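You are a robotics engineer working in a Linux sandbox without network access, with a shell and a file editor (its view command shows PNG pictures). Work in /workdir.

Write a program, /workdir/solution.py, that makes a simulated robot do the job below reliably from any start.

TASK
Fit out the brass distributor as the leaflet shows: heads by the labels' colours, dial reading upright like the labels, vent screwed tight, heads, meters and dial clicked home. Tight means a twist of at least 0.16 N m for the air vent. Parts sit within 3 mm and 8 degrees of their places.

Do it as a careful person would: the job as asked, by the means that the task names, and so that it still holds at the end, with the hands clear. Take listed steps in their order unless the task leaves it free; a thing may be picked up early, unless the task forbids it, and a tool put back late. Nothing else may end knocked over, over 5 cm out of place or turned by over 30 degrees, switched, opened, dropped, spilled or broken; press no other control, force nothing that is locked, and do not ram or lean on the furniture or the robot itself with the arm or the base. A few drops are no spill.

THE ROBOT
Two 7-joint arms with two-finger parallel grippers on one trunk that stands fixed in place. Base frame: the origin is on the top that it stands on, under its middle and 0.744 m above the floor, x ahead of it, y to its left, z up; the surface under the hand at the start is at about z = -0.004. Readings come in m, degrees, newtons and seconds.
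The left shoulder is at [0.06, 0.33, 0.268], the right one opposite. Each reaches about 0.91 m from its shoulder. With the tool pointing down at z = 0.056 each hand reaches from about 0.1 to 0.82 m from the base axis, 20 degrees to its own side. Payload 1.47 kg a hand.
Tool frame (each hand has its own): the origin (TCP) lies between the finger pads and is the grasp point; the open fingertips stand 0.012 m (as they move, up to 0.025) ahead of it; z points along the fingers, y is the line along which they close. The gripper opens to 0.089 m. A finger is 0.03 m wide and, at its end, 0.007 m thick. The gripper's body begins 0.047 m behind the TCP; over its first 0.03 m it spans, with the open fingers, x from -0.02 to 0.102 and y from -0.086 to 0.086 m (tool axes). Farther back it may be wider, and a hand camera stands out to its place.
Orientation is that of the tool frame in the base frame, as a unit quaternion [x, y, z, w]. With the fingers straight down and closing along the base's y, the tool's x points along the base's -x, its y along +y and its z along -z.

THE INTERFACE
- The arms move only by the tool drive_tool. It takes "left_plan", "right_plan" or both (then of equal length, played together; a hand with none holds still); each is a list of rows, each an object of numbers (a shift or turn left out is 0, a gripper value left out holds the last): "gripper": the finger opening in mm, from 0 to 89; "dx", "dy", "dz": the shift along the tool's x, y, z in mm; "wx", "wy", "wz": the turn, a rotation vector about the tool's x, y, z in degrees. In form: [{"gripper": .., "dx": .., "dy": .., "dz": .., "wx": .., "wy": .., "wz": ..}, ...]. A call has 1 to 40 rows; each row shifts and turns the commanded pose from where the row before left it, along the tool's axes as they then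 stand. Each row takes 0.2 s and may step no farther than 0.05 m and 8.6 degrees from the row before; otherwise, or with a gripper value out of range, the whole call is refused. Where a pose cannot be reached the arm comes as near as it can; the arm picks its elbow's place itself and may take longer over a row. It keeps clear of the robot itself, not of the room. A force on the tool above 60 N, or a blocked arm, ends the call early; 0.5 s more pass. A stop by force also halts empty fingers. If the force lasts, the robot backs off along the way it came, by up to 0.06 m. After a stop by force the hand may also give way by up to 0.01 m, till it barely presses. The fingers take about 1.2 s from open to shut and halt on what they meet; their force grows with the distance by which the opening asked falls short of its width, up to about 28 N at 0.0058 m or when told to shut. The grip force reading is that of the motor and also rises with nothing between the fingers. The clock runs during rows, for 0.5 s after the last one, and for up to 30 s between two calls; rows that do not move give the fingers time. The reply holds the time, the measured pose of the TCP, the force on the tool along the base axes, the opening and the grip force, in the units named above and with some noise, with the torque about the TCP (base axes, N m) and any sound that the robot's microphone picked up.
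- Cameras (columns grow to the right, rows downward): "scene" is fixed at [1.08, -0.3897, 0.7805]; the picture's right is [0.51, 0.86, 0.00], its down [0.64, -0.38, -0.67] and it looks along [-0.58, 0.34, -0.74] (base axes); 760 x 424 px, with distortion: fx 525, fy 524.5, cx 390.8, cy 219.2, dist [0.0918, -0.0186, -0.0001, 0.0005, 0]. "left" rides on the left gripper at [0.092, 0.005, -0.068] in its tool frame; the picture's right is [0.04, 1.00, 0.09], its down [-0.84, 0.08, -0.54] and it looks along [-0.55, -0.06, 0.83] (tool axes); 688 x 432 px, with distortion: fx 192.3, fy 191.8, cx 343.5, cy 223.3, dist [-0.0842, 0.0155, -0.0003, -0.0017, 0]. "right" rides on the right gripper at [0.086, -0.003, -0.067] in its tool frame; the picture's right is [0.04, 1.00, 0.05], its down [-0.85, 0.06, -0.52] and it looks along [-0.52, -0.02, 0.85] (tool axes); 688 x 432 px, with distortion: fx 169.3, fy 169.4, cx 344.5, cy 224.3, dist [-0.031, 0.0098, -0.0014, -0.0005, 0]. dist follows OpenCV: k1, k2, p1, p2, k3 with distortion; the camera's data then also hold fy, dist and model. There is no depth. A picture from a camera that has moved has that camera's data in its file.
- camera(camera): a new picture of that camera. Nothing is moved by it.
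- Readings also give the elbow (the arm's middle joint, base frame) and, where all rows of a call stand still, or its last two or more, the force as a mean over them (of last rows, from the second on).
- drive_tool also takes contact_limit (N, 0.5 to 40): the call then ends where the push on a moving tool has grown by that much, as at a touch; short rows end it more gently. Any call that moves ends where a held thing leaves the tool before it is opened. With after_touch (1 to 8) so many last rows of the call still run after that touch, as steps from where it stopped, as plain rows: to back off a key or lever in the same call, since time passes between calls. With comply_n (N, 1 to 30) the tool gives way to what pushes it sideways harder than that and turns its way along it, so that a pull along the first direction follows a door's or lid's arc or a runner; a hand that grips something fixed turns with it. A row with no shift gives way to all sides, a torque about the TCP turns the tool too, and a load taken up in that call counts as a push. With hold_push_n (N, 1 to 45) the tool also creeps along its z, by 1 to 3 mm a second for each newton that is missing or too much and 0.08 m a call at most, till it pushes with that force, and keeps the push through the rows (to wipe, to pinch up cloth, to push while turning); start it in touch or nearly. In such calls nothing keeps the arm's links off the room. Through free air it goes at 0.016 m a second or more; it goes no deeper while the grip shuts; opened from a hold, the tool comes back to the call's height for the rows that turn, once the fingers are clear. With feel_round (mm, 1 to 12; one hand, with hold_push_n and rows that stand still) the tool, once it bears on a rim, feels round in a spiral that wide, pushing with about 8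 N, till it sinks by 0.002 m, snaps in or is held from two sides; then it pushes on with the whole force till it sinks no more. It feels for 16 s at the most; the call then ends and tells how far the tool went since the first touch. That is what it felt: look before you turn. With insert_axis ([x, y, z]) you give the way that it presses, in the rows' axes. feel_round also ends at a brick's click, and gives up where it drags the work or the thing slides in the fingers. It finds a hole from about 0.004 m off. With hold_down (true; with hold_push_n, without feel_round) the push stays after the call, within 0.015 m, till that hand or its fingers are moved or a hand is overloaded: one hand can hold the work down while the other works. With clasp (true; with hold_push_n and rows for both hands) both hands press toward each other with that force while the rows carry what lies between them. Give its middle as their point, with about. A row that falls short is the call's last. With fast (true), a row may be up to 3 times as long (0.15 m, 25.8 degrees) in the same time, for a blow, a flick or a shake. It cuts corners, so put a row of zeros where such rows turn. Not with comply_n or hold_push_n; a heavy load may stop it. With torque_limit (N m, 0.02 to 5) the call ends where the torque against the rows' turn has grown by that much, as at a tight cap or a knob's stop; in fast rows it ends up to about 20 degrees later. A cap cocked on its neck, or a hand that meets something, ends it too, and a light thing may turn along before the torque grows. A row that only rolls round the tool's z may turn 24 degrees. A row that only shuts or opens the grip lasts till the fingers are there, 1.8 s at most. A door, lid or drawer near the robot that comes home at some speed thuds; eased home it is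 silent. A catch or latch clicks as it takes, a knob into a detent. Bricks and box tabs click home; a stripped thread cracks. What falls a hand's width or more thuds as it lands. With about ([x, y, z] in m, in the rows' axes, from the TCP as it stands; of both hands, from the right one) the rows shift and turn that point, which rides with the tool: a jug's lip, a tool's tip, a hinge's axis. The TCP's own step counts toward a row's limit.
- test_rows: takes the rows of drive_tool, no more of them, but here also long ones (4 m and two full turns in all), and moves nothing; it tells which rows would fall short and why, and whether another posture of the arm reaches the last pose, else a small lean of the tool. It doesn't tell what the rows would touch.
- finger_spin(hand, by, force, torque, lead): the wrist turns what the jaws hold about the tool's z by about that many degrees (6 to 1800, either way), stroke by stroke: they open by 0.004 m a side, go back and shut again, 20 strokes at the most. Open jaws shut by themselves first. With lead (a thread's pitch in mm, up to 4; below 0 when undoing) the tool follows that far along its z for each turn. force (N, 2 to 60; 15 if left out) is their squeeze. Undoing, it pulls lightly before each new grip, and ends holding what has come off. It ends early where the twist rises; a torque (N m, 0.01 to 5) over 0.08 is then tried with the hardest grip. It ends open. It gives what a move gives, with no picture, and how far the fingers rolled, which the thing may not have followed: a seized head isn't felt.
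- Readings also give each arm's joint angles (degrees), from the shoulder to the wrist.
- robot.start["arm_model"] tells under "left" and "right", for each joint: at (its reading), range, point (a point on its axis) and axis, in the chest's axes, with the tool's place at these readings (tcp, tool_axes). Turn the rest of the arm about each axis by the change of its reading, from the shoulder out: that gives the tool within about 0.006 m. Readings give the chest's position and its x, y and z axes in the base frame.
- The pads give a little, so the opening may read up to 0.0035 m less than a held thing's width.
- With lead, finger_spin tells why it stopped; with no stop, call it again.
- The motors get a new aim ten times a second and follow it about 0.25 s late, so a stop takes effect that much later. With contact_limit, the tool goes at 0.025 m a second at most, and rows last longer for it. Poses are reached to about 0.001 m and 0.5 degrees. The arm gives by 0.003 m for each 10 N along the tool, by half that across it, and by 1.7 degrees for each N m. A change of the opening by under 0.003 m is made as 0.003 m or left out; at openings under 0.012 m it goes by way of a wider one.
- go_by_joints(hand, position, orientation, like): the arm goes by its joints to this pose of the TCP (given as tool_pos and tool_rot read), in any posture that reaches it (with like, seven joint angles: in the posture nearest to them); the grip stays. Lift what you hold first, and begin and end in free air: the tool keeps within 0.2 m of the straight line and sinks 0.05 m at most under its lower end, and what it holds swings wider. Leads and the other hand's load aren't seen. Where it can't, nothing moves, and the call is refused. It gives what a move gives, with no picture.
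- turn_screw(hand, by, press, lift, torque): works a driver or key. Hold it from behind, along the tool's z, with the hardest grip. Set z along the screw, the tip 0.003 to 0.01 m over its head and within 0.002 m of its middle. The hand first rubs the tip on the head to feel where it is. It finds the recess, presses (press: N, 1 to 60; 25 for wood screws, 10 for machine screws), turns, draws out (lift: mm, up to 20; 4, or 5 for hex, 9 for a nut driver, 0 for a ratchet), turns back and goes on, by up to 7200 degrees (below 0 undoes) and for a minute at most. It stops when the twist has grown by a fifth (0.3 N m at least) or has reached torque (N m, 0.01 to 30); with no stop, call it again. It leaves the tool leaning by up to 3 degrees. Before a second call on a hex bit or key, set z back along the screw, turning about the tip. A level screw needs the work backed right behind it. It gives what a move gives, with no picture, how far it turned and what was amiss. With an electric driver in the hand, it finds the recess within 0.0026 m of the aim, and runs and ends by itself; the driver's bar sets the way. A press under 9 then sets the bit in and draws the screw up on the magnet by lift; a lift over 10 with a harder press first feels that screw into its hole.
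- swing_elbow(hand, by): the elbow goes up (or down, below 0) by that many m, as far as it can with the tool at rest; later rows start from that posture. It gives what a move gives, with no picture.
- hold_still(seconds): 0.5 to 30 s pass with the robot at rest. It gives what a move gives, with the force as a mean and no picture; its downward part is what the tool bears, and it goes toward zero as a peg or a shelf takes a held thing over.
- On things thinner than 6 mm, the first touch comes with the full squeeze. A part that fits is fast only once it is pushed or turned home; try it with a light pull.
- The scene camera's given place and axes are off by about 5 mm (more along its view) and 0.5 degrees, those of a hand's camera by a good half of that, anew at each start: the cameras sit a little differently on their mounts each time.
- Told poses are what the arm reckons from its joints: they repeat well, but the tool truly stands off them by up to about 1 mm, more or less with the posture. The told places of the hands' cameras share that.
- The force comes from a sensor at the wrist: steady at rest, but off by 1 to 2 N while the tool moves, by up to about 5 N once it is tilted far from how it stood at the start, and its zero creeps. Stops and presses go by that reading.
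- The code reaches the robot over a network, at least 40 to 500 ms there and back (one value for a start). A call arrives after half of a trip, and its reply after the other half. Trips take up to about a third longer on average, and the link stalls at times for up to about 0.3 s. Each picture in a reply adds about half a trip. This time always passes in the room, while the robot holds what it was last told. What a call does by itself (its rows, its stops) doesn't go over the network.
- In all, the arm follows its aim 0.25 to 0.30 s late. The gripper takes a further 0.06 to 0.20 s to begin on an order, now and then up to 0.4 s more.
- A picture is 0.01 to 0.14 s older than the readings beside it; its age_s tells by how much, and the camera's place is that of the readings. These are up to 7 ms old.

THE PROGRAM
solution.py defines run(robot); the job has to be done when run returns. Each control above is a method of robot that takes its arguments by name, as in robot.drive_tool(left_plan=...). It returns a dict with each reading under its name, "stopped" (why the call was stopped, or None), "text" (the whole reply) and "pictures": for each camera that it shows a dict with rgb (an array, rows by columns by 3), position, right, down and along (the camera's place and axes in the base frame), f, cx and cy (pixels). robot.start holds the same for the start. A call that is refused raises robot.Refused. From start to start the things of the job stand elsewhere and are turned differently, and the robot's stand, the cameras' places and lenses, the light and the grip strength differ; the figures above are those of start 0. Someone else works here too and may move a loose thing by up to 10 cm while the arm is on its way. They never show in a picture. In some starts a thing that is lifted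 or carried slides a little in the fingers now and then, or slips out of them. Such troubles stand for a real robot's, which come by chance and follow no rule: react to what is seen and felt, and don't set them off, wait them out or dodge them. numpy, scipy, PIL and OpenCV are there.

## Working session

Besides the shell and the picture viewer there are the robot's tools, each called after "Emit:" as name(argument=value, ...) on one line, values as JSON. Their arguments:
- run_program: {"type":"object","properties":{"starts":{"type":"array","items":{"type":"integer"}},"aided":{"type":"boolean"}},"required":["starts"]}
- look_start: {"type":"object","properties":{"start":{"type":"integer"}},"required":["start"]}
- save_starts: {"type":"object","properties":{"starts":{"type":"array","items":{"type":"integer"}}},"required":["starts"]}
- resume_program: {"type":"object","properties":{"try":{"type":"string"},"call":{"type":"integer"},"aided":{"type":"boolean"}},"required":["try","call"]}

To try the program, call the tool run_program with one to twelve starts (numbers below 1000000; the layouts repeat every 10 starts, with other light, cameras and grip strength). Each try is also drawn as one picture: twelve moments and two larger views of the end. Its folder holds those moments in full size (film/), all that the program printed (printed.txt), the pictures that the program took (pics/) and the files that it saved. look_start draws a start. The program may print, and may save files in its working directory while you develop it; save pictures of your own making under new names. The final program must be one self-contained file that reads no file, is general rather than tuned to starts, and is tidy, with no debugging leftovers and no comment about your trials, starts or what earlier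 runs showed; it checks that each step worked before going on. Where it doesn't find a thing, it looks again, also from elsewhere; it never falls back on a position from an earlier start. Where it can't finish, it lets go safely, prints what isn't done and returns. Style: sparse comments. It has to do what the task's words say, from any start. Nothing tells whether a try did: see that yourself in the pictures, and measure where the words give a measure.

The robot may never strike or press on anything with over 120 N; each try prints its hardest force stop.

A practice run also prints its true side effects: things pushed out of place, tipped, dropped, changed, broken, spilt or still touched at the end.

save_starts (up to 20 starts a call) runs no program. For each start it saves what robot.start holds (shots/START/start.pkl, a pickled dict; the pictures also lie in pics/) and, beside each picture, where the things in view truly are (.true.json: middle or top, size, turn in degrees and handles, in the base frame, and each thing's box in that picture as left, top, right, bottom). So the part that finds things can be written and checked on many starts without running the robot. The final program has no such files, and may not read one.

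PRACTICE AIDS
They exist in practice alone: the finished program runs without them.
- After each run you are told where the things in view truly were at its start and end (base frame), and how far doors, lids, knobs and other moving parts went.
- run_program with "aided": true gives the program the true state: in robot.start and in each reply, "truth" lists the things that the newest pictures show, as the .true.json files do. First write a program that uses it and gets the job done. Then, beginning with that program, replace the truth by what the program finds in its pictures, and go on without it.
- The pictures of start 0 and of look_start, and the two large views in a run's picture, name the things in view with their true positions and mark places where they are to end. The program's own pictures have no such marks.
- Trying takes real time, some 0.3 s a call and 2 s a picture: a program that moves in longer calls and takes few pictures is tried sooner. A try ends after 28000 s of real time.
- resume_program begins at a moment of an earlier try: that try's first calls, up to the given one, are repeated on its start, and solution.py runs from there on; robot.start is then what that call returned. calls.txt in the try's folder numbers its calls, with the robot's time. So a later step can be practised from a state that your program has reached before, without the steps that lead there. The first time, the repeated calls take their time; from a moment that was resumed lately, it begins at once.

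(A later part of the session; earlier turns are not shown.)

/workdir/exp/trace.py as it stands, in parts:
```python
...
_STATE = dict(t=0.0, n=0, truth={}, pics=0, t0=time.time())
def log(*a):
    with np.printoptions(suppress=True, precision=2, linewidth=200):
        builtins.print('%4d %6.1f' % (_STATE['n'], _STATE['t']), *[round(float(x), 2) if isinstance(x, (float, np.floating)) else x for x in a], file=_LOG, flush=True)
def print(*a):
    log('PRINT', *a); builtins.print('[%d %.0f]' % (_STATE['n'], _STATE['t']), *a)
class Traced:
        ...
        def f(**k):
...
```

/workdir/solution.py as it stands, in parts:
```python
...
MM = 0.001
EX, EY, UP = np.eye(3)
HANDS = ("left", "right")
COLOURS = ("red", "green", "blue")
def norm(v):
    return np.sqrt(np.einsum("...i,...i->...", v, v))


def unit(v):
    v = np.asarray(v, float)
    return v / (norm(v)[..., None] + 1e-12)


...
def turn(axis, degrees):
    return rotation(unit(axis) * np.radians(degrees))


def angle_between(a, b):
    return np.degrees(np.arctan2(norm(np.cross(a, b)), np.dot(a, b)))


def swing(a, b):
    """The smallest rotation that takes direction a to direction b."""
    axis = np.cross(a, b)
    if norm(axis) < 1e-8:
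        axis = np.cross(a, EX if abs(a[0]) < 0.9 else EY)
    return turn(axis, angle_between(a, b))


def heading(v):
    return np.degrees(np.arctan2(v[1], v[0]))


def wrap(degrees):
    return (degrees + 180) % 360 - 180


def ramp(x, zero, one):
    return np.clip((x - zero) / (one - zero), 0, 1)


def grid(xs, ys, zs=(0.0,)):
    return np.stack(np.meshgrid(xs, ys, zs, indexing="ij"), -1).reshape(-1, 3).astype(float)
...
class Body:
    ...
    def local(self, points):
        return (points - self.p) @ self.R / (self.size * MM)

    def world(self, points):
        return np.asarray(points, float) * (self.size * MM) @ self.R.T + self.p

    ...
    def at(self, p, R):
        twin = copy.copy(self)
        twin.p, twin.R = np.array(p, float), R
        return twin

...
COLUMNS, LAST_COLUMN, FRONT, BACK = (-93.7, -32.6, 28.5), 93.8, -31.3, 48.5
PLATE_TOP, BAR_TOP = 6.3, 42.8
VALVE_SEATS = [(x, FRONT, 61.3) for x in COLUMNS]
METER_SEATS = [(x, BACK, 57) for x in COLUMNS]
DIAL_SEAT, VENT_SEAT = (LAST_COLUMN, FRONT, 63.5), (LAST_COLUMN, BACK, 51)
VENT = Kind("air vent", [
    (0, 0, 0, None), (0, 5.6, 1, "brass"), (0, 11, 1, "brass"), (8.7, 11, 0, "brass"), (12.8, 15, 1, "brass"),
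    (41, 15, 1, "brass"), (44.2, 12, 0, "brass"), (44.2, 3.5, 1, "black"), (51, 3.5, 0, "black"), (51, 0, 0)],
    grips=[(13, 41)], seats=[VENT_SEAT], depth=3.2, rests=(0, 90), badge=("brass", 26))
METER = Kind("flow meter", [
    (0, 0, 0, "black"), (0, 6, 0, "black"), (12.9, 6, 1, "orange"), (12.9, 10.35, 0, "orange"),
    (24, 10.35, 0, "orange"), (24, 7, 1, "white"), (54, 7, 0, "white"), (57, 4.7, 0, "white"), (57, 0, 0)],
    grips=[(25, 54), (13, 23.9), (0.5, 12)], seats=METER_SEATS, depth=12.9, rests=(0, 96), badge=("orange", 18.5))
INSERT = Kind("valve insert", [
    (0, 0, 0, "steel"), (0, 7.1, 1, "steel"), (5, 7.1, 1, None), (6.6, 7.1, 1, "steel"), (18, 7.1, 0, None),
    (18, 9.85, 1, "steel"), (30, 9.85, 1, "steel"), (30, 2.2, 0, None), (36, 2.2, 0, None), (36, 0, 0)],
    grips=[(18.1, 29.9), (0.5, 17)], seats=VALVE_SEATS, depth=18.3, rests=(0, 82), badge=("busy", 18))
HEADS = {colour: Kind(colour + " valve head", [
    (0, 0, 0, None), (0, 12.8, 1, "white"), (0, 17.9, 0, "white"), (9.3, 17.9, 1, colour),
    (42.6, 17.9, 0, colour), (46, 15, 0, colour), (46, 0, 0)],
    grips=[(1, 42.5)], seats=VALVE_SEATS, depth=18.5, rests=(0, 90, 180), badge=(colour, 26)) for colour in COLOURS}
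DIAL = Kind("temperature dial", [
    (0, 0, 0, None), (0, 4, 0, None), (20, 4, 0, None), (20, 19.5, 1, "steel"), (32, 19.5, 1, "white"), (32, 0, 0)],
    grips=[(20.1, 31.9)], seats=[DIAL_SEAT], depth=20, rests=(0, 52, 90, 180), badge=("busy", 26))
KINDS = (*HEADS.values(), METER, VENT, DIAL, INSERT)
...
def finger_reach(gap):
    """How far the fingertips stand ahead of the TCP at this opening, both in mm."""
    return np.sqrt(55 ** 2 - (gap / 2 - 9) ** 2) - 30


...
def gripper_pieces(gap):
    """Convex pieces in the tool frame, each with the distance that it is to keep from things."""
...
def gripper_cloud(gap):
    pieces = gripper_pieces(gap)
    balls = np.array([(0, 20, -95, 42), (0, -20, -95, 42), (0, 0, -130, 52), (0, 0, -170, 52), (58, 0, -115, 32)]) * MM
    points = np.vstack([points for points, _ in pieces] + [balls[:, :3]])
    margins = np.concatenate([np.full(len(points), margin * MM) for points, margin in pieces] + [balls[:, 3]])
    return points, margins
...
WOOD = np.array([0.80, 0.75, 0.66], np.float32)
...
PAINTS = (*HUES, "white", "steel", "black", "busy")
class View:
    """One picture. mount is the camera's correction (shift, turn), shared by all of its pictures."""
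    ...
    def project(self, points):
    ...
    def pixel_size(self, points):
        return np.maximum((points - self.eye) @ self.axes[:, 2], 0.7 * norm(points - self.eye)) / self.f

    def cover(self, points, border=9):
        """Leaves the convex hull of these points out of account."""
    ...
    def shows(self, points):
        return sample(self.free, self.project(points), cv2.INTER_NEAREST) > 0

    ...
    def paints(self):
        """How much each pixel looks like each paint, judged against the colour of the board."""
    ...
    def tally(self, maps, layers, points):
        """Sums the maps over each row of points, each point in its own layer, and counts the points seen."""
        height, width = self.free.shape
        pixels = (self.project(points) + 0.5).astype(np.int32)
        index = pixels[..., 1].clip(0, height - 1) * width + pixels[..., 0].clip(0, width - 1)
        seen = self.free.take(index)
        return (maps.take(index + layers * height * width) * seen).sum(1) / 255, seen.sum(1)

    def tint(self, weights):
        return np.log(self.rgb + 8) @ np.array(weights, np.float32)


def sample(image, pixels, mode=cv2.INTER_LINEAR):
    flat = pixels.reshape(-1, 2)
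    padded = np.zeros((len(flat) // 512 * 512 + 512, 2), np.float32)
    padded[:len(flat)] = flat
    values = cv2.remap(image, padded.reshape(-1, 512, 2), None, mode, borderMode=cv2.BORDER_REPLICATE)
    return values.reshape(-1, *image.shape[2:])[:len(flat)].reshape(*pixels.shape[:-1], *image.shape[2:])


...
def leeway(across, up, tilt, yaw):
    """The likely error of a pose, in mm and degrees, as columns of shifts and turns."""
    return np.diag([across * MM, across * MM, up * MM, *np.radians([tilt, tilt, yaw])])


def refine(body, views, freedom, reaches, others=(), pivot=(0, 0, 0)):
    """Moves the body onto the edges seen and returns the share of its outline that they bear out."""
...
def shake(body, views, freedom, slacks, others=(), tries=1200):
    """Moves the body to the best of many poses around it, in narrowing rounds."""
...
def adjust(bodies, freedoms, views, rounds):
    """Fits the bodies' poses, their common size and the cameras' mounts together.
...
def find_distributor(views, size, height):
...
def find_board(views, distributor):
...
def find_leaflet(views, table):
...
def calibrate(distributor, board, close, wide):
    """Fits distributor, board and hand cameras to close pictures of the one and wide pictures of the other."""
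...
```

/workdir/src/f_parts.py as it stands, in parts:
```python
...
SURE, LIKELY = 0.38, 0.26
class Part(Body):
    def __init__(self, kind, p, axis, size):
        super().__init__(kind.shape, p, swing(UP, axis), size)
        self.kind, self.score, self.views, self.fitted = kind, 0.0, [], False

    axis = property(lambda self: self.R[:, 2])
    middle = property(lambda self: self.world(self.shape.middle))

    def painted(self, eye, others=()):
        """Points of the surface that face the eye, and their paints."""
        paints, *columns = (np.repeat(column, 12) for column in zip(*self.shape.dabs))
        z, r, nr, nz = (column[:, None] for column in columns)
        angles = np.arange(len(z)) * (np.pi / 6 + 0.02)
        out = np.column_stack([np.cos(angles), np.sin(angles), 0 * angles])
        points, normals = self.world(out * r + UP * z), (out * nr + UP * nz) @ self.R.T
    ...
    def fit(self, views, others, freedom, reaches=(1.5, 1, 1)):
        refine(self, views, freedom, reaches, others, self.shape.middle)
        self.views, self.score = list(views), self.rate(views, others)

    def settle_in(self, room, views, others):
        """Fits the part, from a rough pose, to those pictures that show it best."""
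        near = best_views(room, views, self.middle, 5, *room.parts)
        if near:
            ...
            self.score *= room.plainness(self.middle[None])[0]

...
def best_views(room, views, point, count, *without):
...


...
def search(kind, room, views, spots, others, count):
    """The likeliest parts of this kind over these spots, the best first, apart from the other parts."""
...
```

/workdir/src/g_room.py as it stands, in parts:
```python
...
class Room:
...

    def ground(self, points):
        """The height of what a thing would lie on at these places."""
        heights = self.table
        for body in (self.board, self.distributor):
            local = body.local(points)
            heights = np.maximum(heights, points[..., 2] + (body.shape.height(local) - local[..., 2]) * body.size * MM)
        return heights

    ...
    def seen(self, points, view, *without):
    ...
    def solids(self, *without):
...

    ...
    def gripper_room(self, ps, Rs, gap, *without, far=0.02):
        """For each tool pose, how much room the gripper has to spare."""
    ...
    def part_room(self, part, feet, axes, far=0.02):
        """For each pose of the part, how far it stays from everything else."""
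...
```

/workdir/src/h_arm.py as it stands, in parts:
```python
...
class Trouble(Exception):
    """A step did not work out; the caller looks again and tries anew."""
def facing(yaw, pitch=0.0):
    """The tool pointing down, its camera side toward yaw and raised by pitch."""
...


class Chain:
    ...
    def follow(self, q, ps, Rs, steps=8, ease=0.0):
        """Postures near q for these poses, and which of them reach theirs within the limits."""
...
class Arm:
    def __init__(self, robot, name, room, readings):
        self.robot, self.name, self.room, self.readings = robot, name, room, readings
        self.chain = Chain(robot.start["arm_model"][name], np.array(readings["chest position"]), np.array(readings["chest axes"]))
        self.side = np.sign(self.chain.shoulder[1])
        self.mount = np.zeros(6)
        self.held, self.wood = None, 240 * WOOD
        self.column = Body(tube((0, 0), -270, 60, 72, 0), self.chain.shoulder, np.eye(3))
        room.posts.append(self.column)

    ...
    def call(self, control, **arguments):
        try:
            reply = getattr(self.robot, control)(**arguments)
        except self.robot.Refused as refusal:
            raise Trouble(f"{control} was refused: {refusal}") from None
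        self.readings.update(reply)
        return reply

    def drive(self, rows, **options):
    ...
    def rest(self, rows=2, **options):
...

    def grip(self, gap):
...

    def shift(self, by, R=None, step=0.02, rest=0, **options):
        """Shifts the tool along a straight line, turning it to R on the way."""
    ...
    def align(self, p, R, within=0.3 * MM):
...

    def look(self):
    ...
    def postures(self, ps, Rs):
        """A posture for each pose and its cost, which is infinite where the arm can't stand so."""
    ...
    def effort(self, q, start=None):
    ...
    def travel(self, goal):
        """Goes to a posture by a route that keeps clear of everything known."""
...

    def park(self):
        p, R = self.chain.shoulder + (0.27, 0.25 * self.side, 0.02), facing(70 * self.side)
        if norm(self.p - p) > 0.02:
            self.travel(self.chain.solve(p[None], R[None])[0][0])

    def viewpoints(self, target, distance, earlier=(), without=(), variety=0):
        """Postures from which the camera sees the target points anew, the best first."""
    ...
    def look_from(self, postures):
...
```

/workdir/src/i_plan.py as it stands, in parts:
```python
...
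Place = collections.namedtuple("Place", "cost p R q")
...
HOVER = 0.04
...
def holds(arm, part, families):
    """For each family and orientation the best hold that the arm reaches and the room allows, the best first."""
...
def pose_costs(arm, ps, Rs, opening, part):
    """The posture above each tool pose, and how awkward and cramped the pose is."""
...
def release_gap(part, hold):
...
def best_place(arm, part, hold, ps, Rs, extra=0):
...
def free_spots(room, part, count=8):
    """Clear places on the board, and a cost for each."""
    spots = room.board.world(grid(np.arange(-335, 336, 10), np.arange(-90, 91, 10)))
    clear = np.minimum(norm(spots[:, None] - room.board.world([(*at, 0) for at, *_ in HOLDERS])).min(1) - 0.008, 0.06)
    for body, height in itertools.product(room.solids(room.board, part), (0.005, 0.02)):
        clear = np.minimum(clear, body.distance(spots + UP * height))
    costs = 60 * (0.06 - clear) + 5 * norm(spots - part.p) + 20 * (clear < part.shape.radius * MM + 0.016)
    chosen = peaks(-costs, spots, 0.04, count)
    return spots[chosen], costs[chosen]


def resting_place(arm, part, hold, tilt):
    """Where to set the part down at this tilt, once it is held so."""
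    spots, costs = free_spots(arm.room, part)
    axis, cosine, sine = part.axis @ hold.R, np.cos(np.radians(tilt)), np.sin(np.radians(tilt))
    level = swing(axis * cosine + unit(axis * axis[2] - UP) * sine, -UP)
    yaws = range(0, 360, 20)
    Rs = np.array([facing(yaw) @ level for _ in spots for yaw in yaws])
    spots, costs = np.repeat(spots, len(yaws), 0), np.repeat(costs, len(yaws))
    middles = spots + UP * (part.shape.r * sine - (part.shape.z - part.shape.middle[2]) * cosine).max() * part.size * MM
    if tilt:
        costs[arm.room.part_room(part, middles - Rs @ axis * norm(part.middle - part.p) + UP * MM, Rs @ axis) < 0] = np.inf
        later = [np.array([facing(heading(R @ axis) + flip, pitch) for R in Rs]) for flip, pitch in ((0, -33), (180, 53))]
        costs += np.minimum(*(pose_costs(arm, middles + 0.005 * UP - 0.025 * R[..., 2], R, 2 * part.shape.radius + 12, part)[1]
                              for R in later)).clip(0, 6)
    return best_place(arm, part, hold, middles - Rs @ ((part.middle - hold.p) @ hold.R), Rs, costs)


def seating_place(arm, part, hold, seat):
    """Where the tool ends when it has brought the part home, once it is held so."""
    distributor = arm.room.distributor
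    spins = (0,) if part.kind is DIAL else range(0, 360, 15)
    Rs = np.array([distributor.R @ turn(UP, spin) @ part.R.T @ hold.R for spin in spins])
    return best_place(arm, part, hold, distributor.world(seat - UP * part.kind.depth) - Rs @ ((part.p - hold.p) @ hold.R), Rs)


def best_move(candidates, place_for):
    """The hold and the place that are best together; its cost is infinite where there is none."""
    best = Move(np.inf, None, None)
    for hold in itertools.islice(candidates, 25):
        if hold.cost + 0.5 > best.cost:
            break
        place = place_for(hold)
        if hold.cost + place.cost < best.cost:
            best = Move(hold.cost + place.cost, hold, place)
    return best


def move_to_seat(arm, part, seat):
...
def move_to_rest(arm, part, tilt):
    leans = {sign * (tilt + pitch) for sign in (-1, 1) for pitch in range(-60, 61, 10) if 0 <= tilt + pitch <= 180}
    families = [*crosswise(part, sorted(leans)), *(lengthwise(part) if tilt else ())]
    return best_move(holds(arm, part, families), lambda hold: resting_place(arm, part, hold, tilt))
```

```bash
cd /workdir && python3 - <<'E'
p='src/i_plan.py'; s=open(p).read()
a=s.index('def resting_place('); b=s.index('def seating_place(')
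s=s[:a]+'''def resting_place(arm, part, hold, tilt, spots, costs):
    """At which of these spots to set the part down at this tilt, once it is held so."""
    axis, middle = part.axis @ hold.R, (part.middle - hold.p) @ hold.R
    cosine, sine = np.cos(np.radians(tilt)), np.sin(np.radians(tilt))
    up = axis * cosine + unit(axis * axis[2] - UP) * sine
    height = (part.shape.r * sine - (part.shape.z - part.shape.middle[2]) * cosine).max() * part.size * MM
    points, margins = gripper_cloud(round(hold.width))
    if ((points - middle) @ up + height < margins + MM).any():
        return Place(np.inf, None, None, None)
    yaws = range(0, 360, 20)
    Rs = np.tile([facing(yaw) @ swing(up, -UP) for yaw in yaws], (len(spots), 1, 1))
    middles, costs = np.repeat(spots, len(yaws), 0) + UP * height, np.repeat(costs, len(yaws))
    if tilt:
        costs[arm.room.part_room(part, middles - Rs @ axis * norm(part.middle - part.p) + UP * MM, Rs @ axis) < 0] = np.inf
        later = [np.array([facing(heading(R @ axis) + flip, pitch) for R in Rs]) for flip, pitch in ((0, -33), (180, 53))]
        costs += np.minimum(*(pose_costs(arm, middles + 0.005 * UP - 0.025 * R[..., 2], R, 2 * part.shape.radius + 12, part)[1]
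                              for R in later)).clip(0, 6)
    return best_place(arm, part, hold, middles - Rs @ middle, Rs, costs)


'''+s[b:]
s=s.replace('for hold in itertools.islice(candidates, 25):','for hold in candidates:')
s=s.replace('''    return best_move(holds(arm, part, families), lambda hold: resting_place(arm, part, hold, tilt))''','''    spots, costs = free_spots(arm.room, part)
    return best_move(holds(arm, part, families), lambda hold: resting_place(arm, part, hold, tilt, spots, costs))''')
s=s.replace('''    costs = 60 * (0.06 - clear) + 5 * norm(spots - part.p) + 20 * (clear < part.shape.radius * MM + 0.016)
''','''    costs = 60 * (0.06 - clear) + 4 * norm(spots - part.p) + 20 * (clear < part.shape.radius * MM + 0.016)
    if part.upright:
        costs += 6 * norm(spots - room.distributor.p) + 5 * (norm(spots - part.p) < 0.04)
''')
open(p,'w').write(s)

p='src/f_parts.py'; s=open(p).read()
s=s.replace('''    middle = property(''','''    upright = property(lambda self: angle_between(self.axis, UP) < 15)
    middle = property(''')
s+='''

def read_dial(dial, views, others):
    """Turns the model of the dial so that the blue field on its face lies toward its -y, as in the pictures."""
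    angles, total = np.radians(np.arange(0, 360, 3)), 0
    around = np.exp(1j * angles)
    for view in views:
        twin = copy.copy(dial)
        refine(twin, [view], leeway(1.5, 0.1, 0.1, 0), (1.5, 1), others)
        ring = twin.world([np.column_stack([r * around.real, r * around.imag, 0 * angles + dial.shape.length]) for r in (13, 14.5)])
        if view.shows(ring).mean() > 0.97 and angle_between(view.eye - dial.middle, dial.axis) < 62:
            blueness = sample(view.tint((-1, 0, 1)), view.project(ring)).mean(0)
            blueness -= np.median(blueness)
            field = ramp(blueness, 0.35 * blueness.max(), 0.65 * blueness.max())
            if blueness.max() > 0.2 and abs(field @ around) > 0.85 * field.sum():
                total += field @ around / view.pixel_size(dial.p) ** 2
    if total:
        dial.R = dial.R @ turn(UP, np.degrees(np.angle(total)) + 90)
    return bool(total)


'''
open(p,'w').write(s)

p='src/h_arm.py'; s=open(p).read()
s=s.replace('''        self.held, self.wood = None, 240 * WOOD
''','''        self.held, self.wood, self.heard = None, 240 * WOOD, ""
''')
s=s.replace('''        self.readings.update(reply)
''','''        self.readings.update(reply)
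        self.heard += str(reply.get("heard") or "")
''')
s=s.replace('''    def park(self):''','''    def reach(self, q, p, R):
        self.travel(self.chain.follow(q[None], p[None], R[None])[0][0])

    def park(self):''')
open(p,'w').write(s)

p='src/g_room.py'; s=open(p).read()
s=s.replace('''    def ground(self, points):''','''    def loose(self, *kinds):
        return [part for part in self.parts if not part.fitted and part.kind in (kinds or KINDS)]

    def move_distributor(self, to):
        for part in self.parts:
            if part.fitted:
                part.p, part.R = to.world(self.distributor.local(part.p)), to.R @ self.distributor.R.T @ part.R
        self.distributor = to

    def track_distributor(self, views, *others):
        """Follows the distributor where it has slid a little, and tells whether the pictures show it there."""
        twin, others = copy.copy(self.distributor), [*self.parts, *others]
        for _ in range(2):
            if refine(twin, views, leeway(2, 0.02, 0.01, 0.7), (2, 1.5, 1), others) > 0.55:
                self.move_distributor(twin)
                return True
            shake(twin, views, leeway(8, 0, 0, 3), (6, 4, 2, 1), others)
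        return False

    def ground(self, points):''')
open(p,'w').write(s)
E
cat > src/j_hand.py <<'E'
# ---------------------------------------------------------------- handling the parts

class Hand(Arm):
    GIVE = np.array([0.15, 0.15, 0.4]) * MM
    TWIST = 0.24

    def __init__(self, *arguments):
        super().__init__(*arguments)
        self.hold, self.zero = None, np.zeros(3)

    push = property(lambda self: self.force - self.zero)
    carried = property(lambda self: self.held.at(self.p + self.R @ self.held.p, self.R @ self.held.R))
    clicked = property(lambda self: "snap" in self.heard or "click" in self.heard)

    def tare(self):
        self.rest(2)
        self.zero, self.heard = self.force, ""

    def touch(self, depth, step, limit=3.0):
        """Goes down, at most by depth, till something is felt, and tells whether it was."""
        return depth > 0 and bool(self.shift(-UP * depth, step=step, contact_limit=limit)["stopped"])

    def land(self, height, beyond):
        """Goes down to a touch that is expected with the tool at this height, slowly at the end."""
        return self.touch(self.p[2] - height - 0.004, 0.0035) or self.touch(self.p[2] - height + beyond, 0.001)

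    def bear(self, force):
        """One step toward pushing straight down with this force."""
        step = (self.push - UP * force) * self.GIVE
        self.shift(step.clip(-0.004, 0.004), rest=2)

    def ease(self):
        for _ in range(8):
            if self.push[2] < 3.5 and norm(self.push[:2]) < 4:
                break
            self.bear(1.5)

    def press(self, least, most):
        """Pushes down ever harder, at least with the one force and up to the other, till it clicks."""
        start = self.p[2]
        for _ in range(24):
            if self.push[2] >= (least if self.clicked else most) or start - self.p[2] > 0.012:
                break
            self.bear(self.push[2] + 7)
        self.ease()

    def rise(self, by=HOVER):
        if self.shift(UP * by, step=0.012)["stopped"]:
            raise Trouble("the hand was stopped on its way up")

    def open_wide(self, *poses):
        """Opens the fingers as far as there is room here and at these poses, to give the camera a free view."""
        ps, Rs = (np.array(column) for column in zip((self.p, self.R), *poses))
        gap = next((gap for gap in (80, 65, 50) if self.room.gripper_room(ps, Rs, gap).min() > 0.005), None)
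        if gap and abs(gap - self.gap) > 3:
            self.grip(gap)
        return gap

    def feel_height(self, point):
        """By how much the surface at this point lies higher than thought."""
        Rs = np.array([facing(yaw) for yaw in range(0, 360, 30)])
        p = point + UP * finger_reach(0) * MM
        q, costs = self.postures(np.tile(p + UP * 0.03, (len(Rs), 1)), Rs)
        k = (costs + 0.2 * self.effort(q)).argmin()
        self.grip(0)
        self.travel(q[k])
        touched = self.land(p[2], 0.006)
        error = self.p[2] - p[2]
        self.rise(0.06)
        if not touched or abs(error) > 0.005:
            raise Trouble("the distributor is not felt where it was seen")
        return error

    def approach(self, part, hold):
        """Goes above the hold, looks again, and returns where the tool has to go."""
        if not self.open_wide((hold.p + UP * HOVER, hold.R)):
            self.grip(hold.opening)
        self.reach(hold.q, hold.p + UP * HOVER, hold.R)
        view, others, before = self.look(), self.room.solids(part), copy.copy(part)
        if self.room.seen(part.middle[None], view, part)[0]:
            twin = copy.copy(part)
            twin.fit([view], others, leeway(1.5, 0.1, 0.1, 3))
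            if twin.score < 0.45 * part.score or norm(twin.middle - part.middle) > 0.004:
                raise Trouble(f"the {part.kind.name} is no longer where it was")
            part.fit([*part.views[:3], view], others, leeway(1, 0.1, 0, 0))
        return hold.p + part.middle - before.middle

    def close_on(self, part, hold):
        p = self.approach(part, hold)
        self.grip(hold.opening)
        self.align(p + UP * HOVER, hold.R)
        self.tare()
        if self.land(p[2], 0):
            self.shift(UP * MM, rest=2)
        if self.p[2] < p[2] + 0.0035:
            self.grip(0)
            if abs(self.gap + 0.7 - hold.width) < 2.8:
                self.room.parts.remove(part)
                self.hold, self.held = hold, part.at(np.zeros(3), hold.R.T @ part.R)
                self.held.p = (part.middle - self.p) @ self.R * (1, 0, 1) - self.held.middle
                return
            self.grip(max(hold.opening, self.gap + 4))
        self.rise()
        raise Trouble(f"the fingers did not get hold of the {part.kind.name}")

    def pick(self, part, hold):
        self.close_on(part, hold)
        self.look()
        self.rise(HOVER + 0.01)
        self.check_grip()

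    def holding(self):
        return self.gap > 0.6 * min(self.hold.width, 14)

    def check_grip(self):
        if not self.holding():
            raise Trouble(f"the {self.held.kind.name} has slipped out of the fingers")

    def let_go(self):
        self.ease()
        part = self.carried
        self.grip(release_gap(part, self.hold))
        self.held, part.views = None, []
        self.room.parts.append(part)
        self.rise(0.06)
        return part

    def set_down(self, place):
        self.reach(place.q, place.p + UP * HOVER, place.R)
        self.look()
        self.tare()
        self.check_grip()
        touched = self.land(place.p[2], 0.01)
        self.check_grip()
        if not touched:
            raise Trouble("the board is not felt under the part")
        return self.let_go()

    def seat(self, place, seat):
        """Brings the held part into or over its seat, feeling for it if need be."""
        kind = self.held.kind
        self.reach(place.q, place.p + UP * (kind.depth + (32 if kind in HEADS.values() else 20)) * MM, place.R)
        view = self.look()
        self.check_grip()
        if not self.room.track_distributor([view], self.carried):
            raise Trouble("the distributor is no longer where it was")
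        distributor, part = self.room.distributor, self.carried
        R = swing(part.axis, distributor.R[:, 2]) @ self.R
        if kind is DIAL:
            read_dial(part, [view], ())
            self.held.R = self.R.T @ part.R
            R = distributor.R @ self.held.R.T
        rim = distributor.world(seat) - R @ self.held.p
        depth = kind.depth * part.size * MM
        self.align(rim + UP * (self.p - rim)[2], R)
        self.tare()
        self.land(rim[2], 0.005) or self.touch(self.p[2] - rim[2] + depth + 0.005, 0.0015)
        for _ in range(3):
            self.check_grip()
            if self.clicked or rim[2] - self.p[2] > 0.6 * depth:
                return
            self.rest(3, hold_push_n=6.0, feel_round=4.0)
        raise Trouble(f"the {kind.name} does not go into its seat")

    def screw_tight(self):
        start, rolled = self.p[2], 0
        self.ease()
        for _ in range(2):
            reply = self.call("finger_spin", hand=self.name, by=1000, force=20, torque=self.TWIST, lead=1.5)
            rolled += float(reply.get("fingers rolled") or 0)
            if reply["stopped"]:
                break
        return "torque" in str(reply["stopped"])


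E
cat > src/k_job.py <<'E'
# ---------------------------------------------------------------- the job

class Job:
    TRIES = 12

    def __init__(self, robot):
        self.robot, self.room = robot, Room()
        readings = dict(robot.start)
        self.hands = [Hand(robot, name, self.room, readings) for name in HANDS]

    def use(self, hand):
        for other in self.hands:
            if other is not hand:
                other.park()
        return hand

    def glance(self, views):
        """Finds distributor, board and leaflet roughly, wherever they are."""
        room = self.room
        room.distributor, _ = find_distributor(views, 1.02, 0.004)
        room.board, _ = find_board(views, room.distributor)
        room.leaflet, _ = find_leaflet(views, room.table)

    def tour(self, hand, targets, distance, variety, without=()):
        views = []
        self.use(hand).open_wide()
        for target in targets:
            views.append(hand.look_from(hand.viewpoints(target[None], distance, views, without, variety)))
        return views

    def look_everywhere(self):
        """Wide pictures of the board and close ones of the distributor, by both hands."""
        board, wide, close = self.room.board, [], []
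        for hand in self.hands[::-1]:
            half = hand.side * np.sign(board.R[1, 0])
            wide += self.tour(hand, board.world([(290 * half, -60, 10), (340 * half, 50, 10), (250 * half, 0, 10)]), 0.27, 1.5)
            close += self.tour(hand, self.room.distributor.world([(0, 0, 50)] * 3), 0.21, 4)
        return wide, close

    def survey(self):
        room = self.room
        views = [View(name, picture, np.zeros(6)) for name, picture in self.robot.start["pictures"].items()]
        for view, hand in itertools.product(views, self.hands):
            for points, _ in gripper_pieces(round(hand.gap))[:-2]:
                view.cover(points @ hand.R.T + hand.p)
        self.glance(views)
        for hand in sorted(self.hands, key=lambda hand: -hand.side * hand.p[1]):
            hand.park()
        wide, close = self.look_everywhere()
        calibrate(room.distributor, room.board, close, wide)
        error = self.hands[0].feel_height(room.distributor.world((64, BACK, BAR_TOP)))
        for body in (room.distributor, room.board):
            body.p[2] += error
        adjust([room.distributor, room.board], [leeway(5, 0.01, 0.3, 2), leeway(5, 2, 0, 2)], close + wide,
               [(2.5, 0.4), (1.5, 0.4), (1, 0.4)])
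        self.find_parts(wide + close, KINDS)
        return read_labels(room, close)

    def find_parts(self, views, kinds):
        room = self.room
        spots = room.board.world(grid(np.arange(-520, 520, 3), np.arange(-270, 270, 3)))
        for kind in kinds:
            count = (3 if kind in (METER, INSERT) else 1) - sum(part.kind is kind for part in room.parts)
            if count > 0:
                room.parts += [part for part in search(kind, room, views, spots, room.parts, count)[:count] if part.score > LIKELY]

    def inspect(self, hand, wanted):
        """Takes a close look at a part, brings it and its neighbours up to date, and returns it as it is now."""
        room = self.room
        views = self.tour(hand, [wanted.middle] * 2, 0.17, 0, [wanted])
        refine(room.board, views, leeway(1, 0.02, 0, 0.1), (2, 1), room.solids(room.board), room.board.local(wanted.p))
        now = None
        for part in room.loose():
            near = [view for view in best_views(room, views, part.middle, 2, part) if view.pixel_size(part.middle) < 0.002]
            twin, others = copy.copy(part), [other for other in room.parts if other is not part]
            twin.settle_in(room, views, others)
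            if part is wanted or len(near) == 2 and (twin.score < 0.6 * part.score or norm(twin.middle - part.middle) > 0.002):
                for reach in (0.015, 0.13):
                    spots = part.middle + grid(*[np.arange(-reach, reach, 0.003)] * 2)
                    twin = max([twin, *search(part.kind, room, views, spots, others, 1)], key=lambda found: found.score)
                    if twin.score > max(LIKELY, 0.65 * part.score):
                        break
                room.parts.remove(part)
                if twin.score > LIKELY:
                    room.parts.append(twin)
                    now = twin if part is wanted else now
        if now is None or norm(now.middle - wanted.middle) > 0.03:
            raise Trouble(f"the {wanted.kind.name} is no longer where it was")
        if now.kind is DIAL and now.upright and not read_dial(now, views, room.solids(now)):
            raise Trouble("the dial's face can't be read")
        return now

    def plan(self, part, seat, hands):
        """The next move that brings the part toward its seat: its cost, the hand, the move, and whether it ends there."""
        options = [(np.inf, hands[0], None, False)]
        stages = [(0, None)] * bool(part.upright) + [(6, 0), (9, part.kind.rests[1])]
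        for (later, tilt), hand in itertools.product(stages, hands):
            if later + 1.5 < min(option[0] for option in options):
                move = move_to_seat(hand, part, seat) if tilt is None else move_to_rest(hand, part, tilt)
                options.append((later + move.cost, hand, move, tilt is None))
        return min(options, key=lambda option: option[0])

    def advance(self, kind, seat):
        """Takes one step toward filling the seat, and tells whether it is filled."""
        room = self.room
        if not room.loose(kind):
            self.find_parts(sum(self.look_everywhere(), []), KINDS)
        if not room.loose(kind):
            raise Trouble(f"no {kind.name} is to be seen")
        (_, hand, _, _), part = min(((self.plan(part, seat, self.hands), part) for part in room.loose(kind)), key=lambda pair: pair[0][0])
        part = self.inspect(hand, part)
        cost, hand, move, to_seat = self.plan(part, seat, [hand])
        if not np.isfinite(cost):
            raise Trouble(f"the fingers can't get at the {kind.name}")
        hand.pick(part, move.hold)
        if not to_seat:
            hand.set_down(move.place)
            return False
        hand.seat(move.place, seat)
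        if kind is VENT:
            fast = hand.screw_tight()
        else:
            hand.press(8, 8 if kind is INSERT else 22)
            fast = hand.clicked or kind is INSERT
        part = hand.let_go()
        hand.open_wide()
        hand.look()
        if not fast:
            print("not fast", kind.name)
        part.fitted = True
        return True

    def recover(self):
        for hand in self.hands:
            if hand.held:
                hand.rest(3)
                if hand.holding():
                    hand.rise(0.03)
                    hand.set_down(Place(0, *hand.hold[1:4]))
                else:
                    hand.held = None
                    hand.rise()

    def fit_out(self, kind, seat):
        for _ in range(self.TRIES):
            try:
                self.recover()
                if self.advance(kind, np.array(seat)):
                    return True
            except Trouble as trouble:
                print(f"{kind.name}: {trouble}")
        return False


def read_labels(room, views):
    """The colour of each column's label."""
    votes = np.zeros((3, 3))
    for view, (column, x) in itertools.product(views, enumerate(COLUMNS)):
        points = room.distributor.world(grid(x + np.linspace(-19, 19, 9), np.linspace(-71, -57, 5), (PLATE_TOP + 0.5,)))
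        points = points[room.seen(points, view)]
        for k, colour in enumerate(COLOURS):
            votes[column, k] += view.tally(view.paints(), PAINTS.index(colour), points[None])[0][0]
    order = max(itertools.permutations(range(3)), key=lambda order: votes[range(3), order].sum())
    return [COLOURS[k] for k in order]


def run(robot):
    job = Job(robot)
    colours = job.survey()
    steps = [(VENT, VENT_SEAT), *[(METER, seat) for seat in METER_SEATS], *[(INSERT, seat) for seat in VALVE_SEATS],
             *[(HEADS[colour], seat) for colour, seat in zip(colours, VALVE_SEATS)], (DIAL, DIAL_SEAT)]
    for kind, seat in steps:
        if not job.fit_out(kind, seat):
            print("not done", kind.name)
            break
    for hand in job.hands:
        hand.park()
E
cat > exp/dbg.py <<'E'
def _true(name, near):
    T = [t for t in (_STATE['truth'] or []) if t['name'] == name]
    return min(T, key=lambda t: norm(near - t['centre'])) if T else None
def _err(part):
    t = _true(part.kind.name, part.middle)
    return '' if t is None else 'ERR %s tilt %.0f/%.0f%s' % (np.round((part.middle - t['centre']) * 1000, 1), angle_between(part.axis, UP), t['tilt'], ' yaw %.0f' % wrap(heading(part.R[:, 0]) - t['yaw']) if part.kind is DIAL else '')
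def _derr(D):
    t = _true('brass distributor', D.p)
    return '' if t is None else 'DERR %s %.1f' % (np.round((D.world((0, 0, 31.8)) - t['centre']) * 1000, 1), wrap(heading(D.R[:, 0]) - t['yaw']))
def _after(cls, name, f):
    old = getattr(cls, name)
    def new(self, *a, **k):
        r = old(self, *a, **k); f(self, r, *a); return r
    setattr(cls, name, new)
_SNAP = []
def _snap(s, r):
    room = s.room; B = lambda b: (b.p.copy(), b.R.copy(), b.size)
    _SNAP.append(dict(n=_STATE['n'], name=s.name, mount=s.mount.copy(), wood=s.wood, D=B(room.distributor), B=B(room.board), L=B(room.leaflet),
                      parts=[(p.kind.name, p.p.copy(), p.R.copy(), p.fitted, p.score) for p in room.parts], held=s.held and (s.held.kind.name, s.held.p.copy(), s.held.R.copy())))
    pickle.dump(_SNAP, open('snap.pkl', 'wb'))
    if s.held: log('HELD', s.held.kind.name, _err(s.carried))
_after(Arm, 'look', _snap)
_after(Job, 'survey', lambda s, r: log('SURVEY', r, _derr(s.room.distributor), s.room.board.size, [h.mount[:3] * 1000 for h in s.hands]))
_after(Job, 'find_parts', lambda s, r, *a: log('PARTS', ' '.join('%s %.2f' % (p.kind.name[:4], p.score) for p in s.room.loose())))
_after(Job, 'inspect', lambda s, r, *a: log('INSPECT', r.kind.name, r.score, r.middle * 1000, _err(r)))
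_after(Hand, 'feel_height', lambda s, r, *a: log('HEIGHT', r * 1000))
_after(Hand, 'approach', lambda s, r, part, hold: log('APPROACH cost', hold.cost, 'w', hold.width, 'lean %d' % np.degrees(np.arctan2(part.axis @ hold.R[:, 0], -part.axis @ hold.R[:, 2])), 'moved', (r - hold.p) * 1000, part.score, _err(part)))
_after(Room, 'track_distributor', lambda s, r, *a: log('TRACK', r, s.distributor.p * 1000, heading(s.distributor.R[:, 0]), _derr(s.distributor)))
_after(Hand, 'seat', lambda s, r, place, seat: log('SEATED', s.held.kind.name, s.room.distributor.local(s.carried.p) - seat, s.heard))
_after(Hand, 'let_go', lambda s, r: log('LETGO', r.kind.name, s.heard))
_run = run
def run(robot):
    t0 = time.process_time()
    _run(Traced(robot))
    log('END cpu', time.process_time() - t0, 'real', time.time() - _STATE['t0'])
E
cat > mk.sh <<'E'
#!/bin/bash
python3 - "$@" <<'P'
import glob,sys
s='\n\n\n'.join(open(f).read().strip('\n') for f in sorted(glob.glob('src/*.py')))+'\n'
if sys.argv[1:]: s+='\n\n'+open('exp/trace.py').read()+''.join(open(f).read() for f in sys.argv[1:])
open('solution.py','w').write(s)
P
python3 -m py_compile solution.py
E
sed -i 's/TRIES = 12/TRIES = 7/' src/k_job.py; ./mk.sh exp/dbg.py
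```

```text
(no output)
```

Emit:
run_program(starts=[0,5], aided=true)

```text
start 0: the program ran to its end; ended at 1350 s after 843 calls; force stops 0; side effects: none; picture: runs/009_start0/film.png
truly, at the start (base frame, m): brass distributor middle [0.496, -0.067, 0.036], turned -81.0 degrees; valve insert middle [0.643, -0.298, 0.022], turned -136.0 degrees; valve insert middle [0.666, -0.381, 0.022], turned 61.0 degrees; valve insert middle [0.559, -0.318, 0.022], turned 129.0 degrees; red valve head middle [0.6, 0.101, 0.022], turned -46.0 degrees; flow meter middle [0.517, -0.269, 0.014], turned -24.0 degrees; green valve head middle [0.487, 0.174, 0.022], turned -158.0 degrees; flow meter middle [0.449, -0.355, 0.014], turned -173.0 degrees; blue valve head middle [0.601, 0.219, 0.019], turned 9.0 degrees; flow meter middle [0.463, -0.404, 0.014], turned 44.0 degrees; air vent middle [0.393, 0.103, 0.019], turned 30.0 degrees; temperature dial middle [0.381, 0.248, 0.02], turned -167.0 degrees; distributor parts board middle [0.51, -0.076, 0.011], turned 98.0 degrees; distributor leaflet middle [0.214, -0.027, 0.129], turned 106.0 degrees
truly, at the end (base frame, m): brass distributor middle [0.491, -0.068, 0.036], turned -82.0 degrees; red valve head middle [0.446, 0.02, 0.071], turned 68.0 degrees; flow meter middle [0.534, -0.03, 0.078], turned -55.0 degrees; green valve head middle [0.455, -0.041, 0.071], turned -104.0 degrees; flow meter middle [0.525, 0.03, 0.079], turned 96.0 degrees; blue valve head middle [0.463, -0.101, 0.071], turned -78.0 degrees; flow meter middle [0.542, -0.09, 0.078], turned -79.0 degrees; air vent middle [0.552, -0.155, 0.073], turned -109.0 degrees; temperature dial middle [0.473, -0.166, 0.066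], turned -82.0 degrees
[253 504] not fast flow meter
[347 642] flow meter: the fingers did not get hold of the flow meter

start 5: the program ran to its end; ended at 649 s after 318 calls; force stops 0; side effects: none; picture: runs/009_start5/film.png
truly, at the start (base frame, m): brass distributor middle [0.517, -0.116, 0.031], turned 176.0 degrees; valve insert middle [0.661, -0.314, 0.017], turned -156.0 degrees; valve insert middle [0.589, -0.413, 0.017], turned 61.0 degrees; valve insert middle [0.665, -0.482, 0.008], turned 59.0 degrees; red valve head middle [0.505, 0.081, 0.017], turned -74.0 degrees; flow meter middle [0.493, -0.266, 0.008], turned 92.0 degrees; green valve head middle [0.527, 0.212, 0.017], turned 22.0 degrees; flow meter middle [0.456, -0.312, 0.008], turned 49.0 degrees; blue valve head middle [0.633, 0.24, 0.013], turned -13.0 degrees; flow meter middle [0.547, -0.454, 0.008], turned -64.0 degrees; air vent middle [0.408, 0.103, 0.014], turned 54.0 degrees; temperature dial middle [0.378, 0.221, 0.015], turned -38.0 degrees; distributor leaflet middle [0.222, -0.162, 0.123], turned 103.0 degrees; distributor parts board middle [0.516, -0.096, 0.005], turned 100.0 degrees
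truly, at the end (base frame, m): brass distributor middle [0.517, -0.116, 0.031], turned 177.0 degrees; valve insert middle [0.661, -0.314, 0.017], turned -156.0 degrees; valve insert middle [0.589, -0.413, 0.017], turned 61.0 degrees; valve insert middle [0.665, -0.482, 0.008], turned 59.0 degrees; red valve head middle [0.505, 0.081, 0.017], turned -74.0 degrees; flow meter middle [0.494, -0.266, 0.009], turned 92.0 degrees; green valve head middle [0.527, 0.212, 0.017], turned 22.0 degrees; flow meter middle [0.456, -0.312, 0.009], turned 50.0 degrees; blue valve head middle [0.633, 0.24, 0.013], turned -13.0 degrees; flow meter middle [0.553, -0.31, 0.008], turned -82.0 degrees; air vent middle [0.419, -0.159, 0.068], turned 93.0 degrees; temperature dial middle [0.378, 0.222, 0.015], turned -38.0 degrees
[316 647] not done flow meter
```

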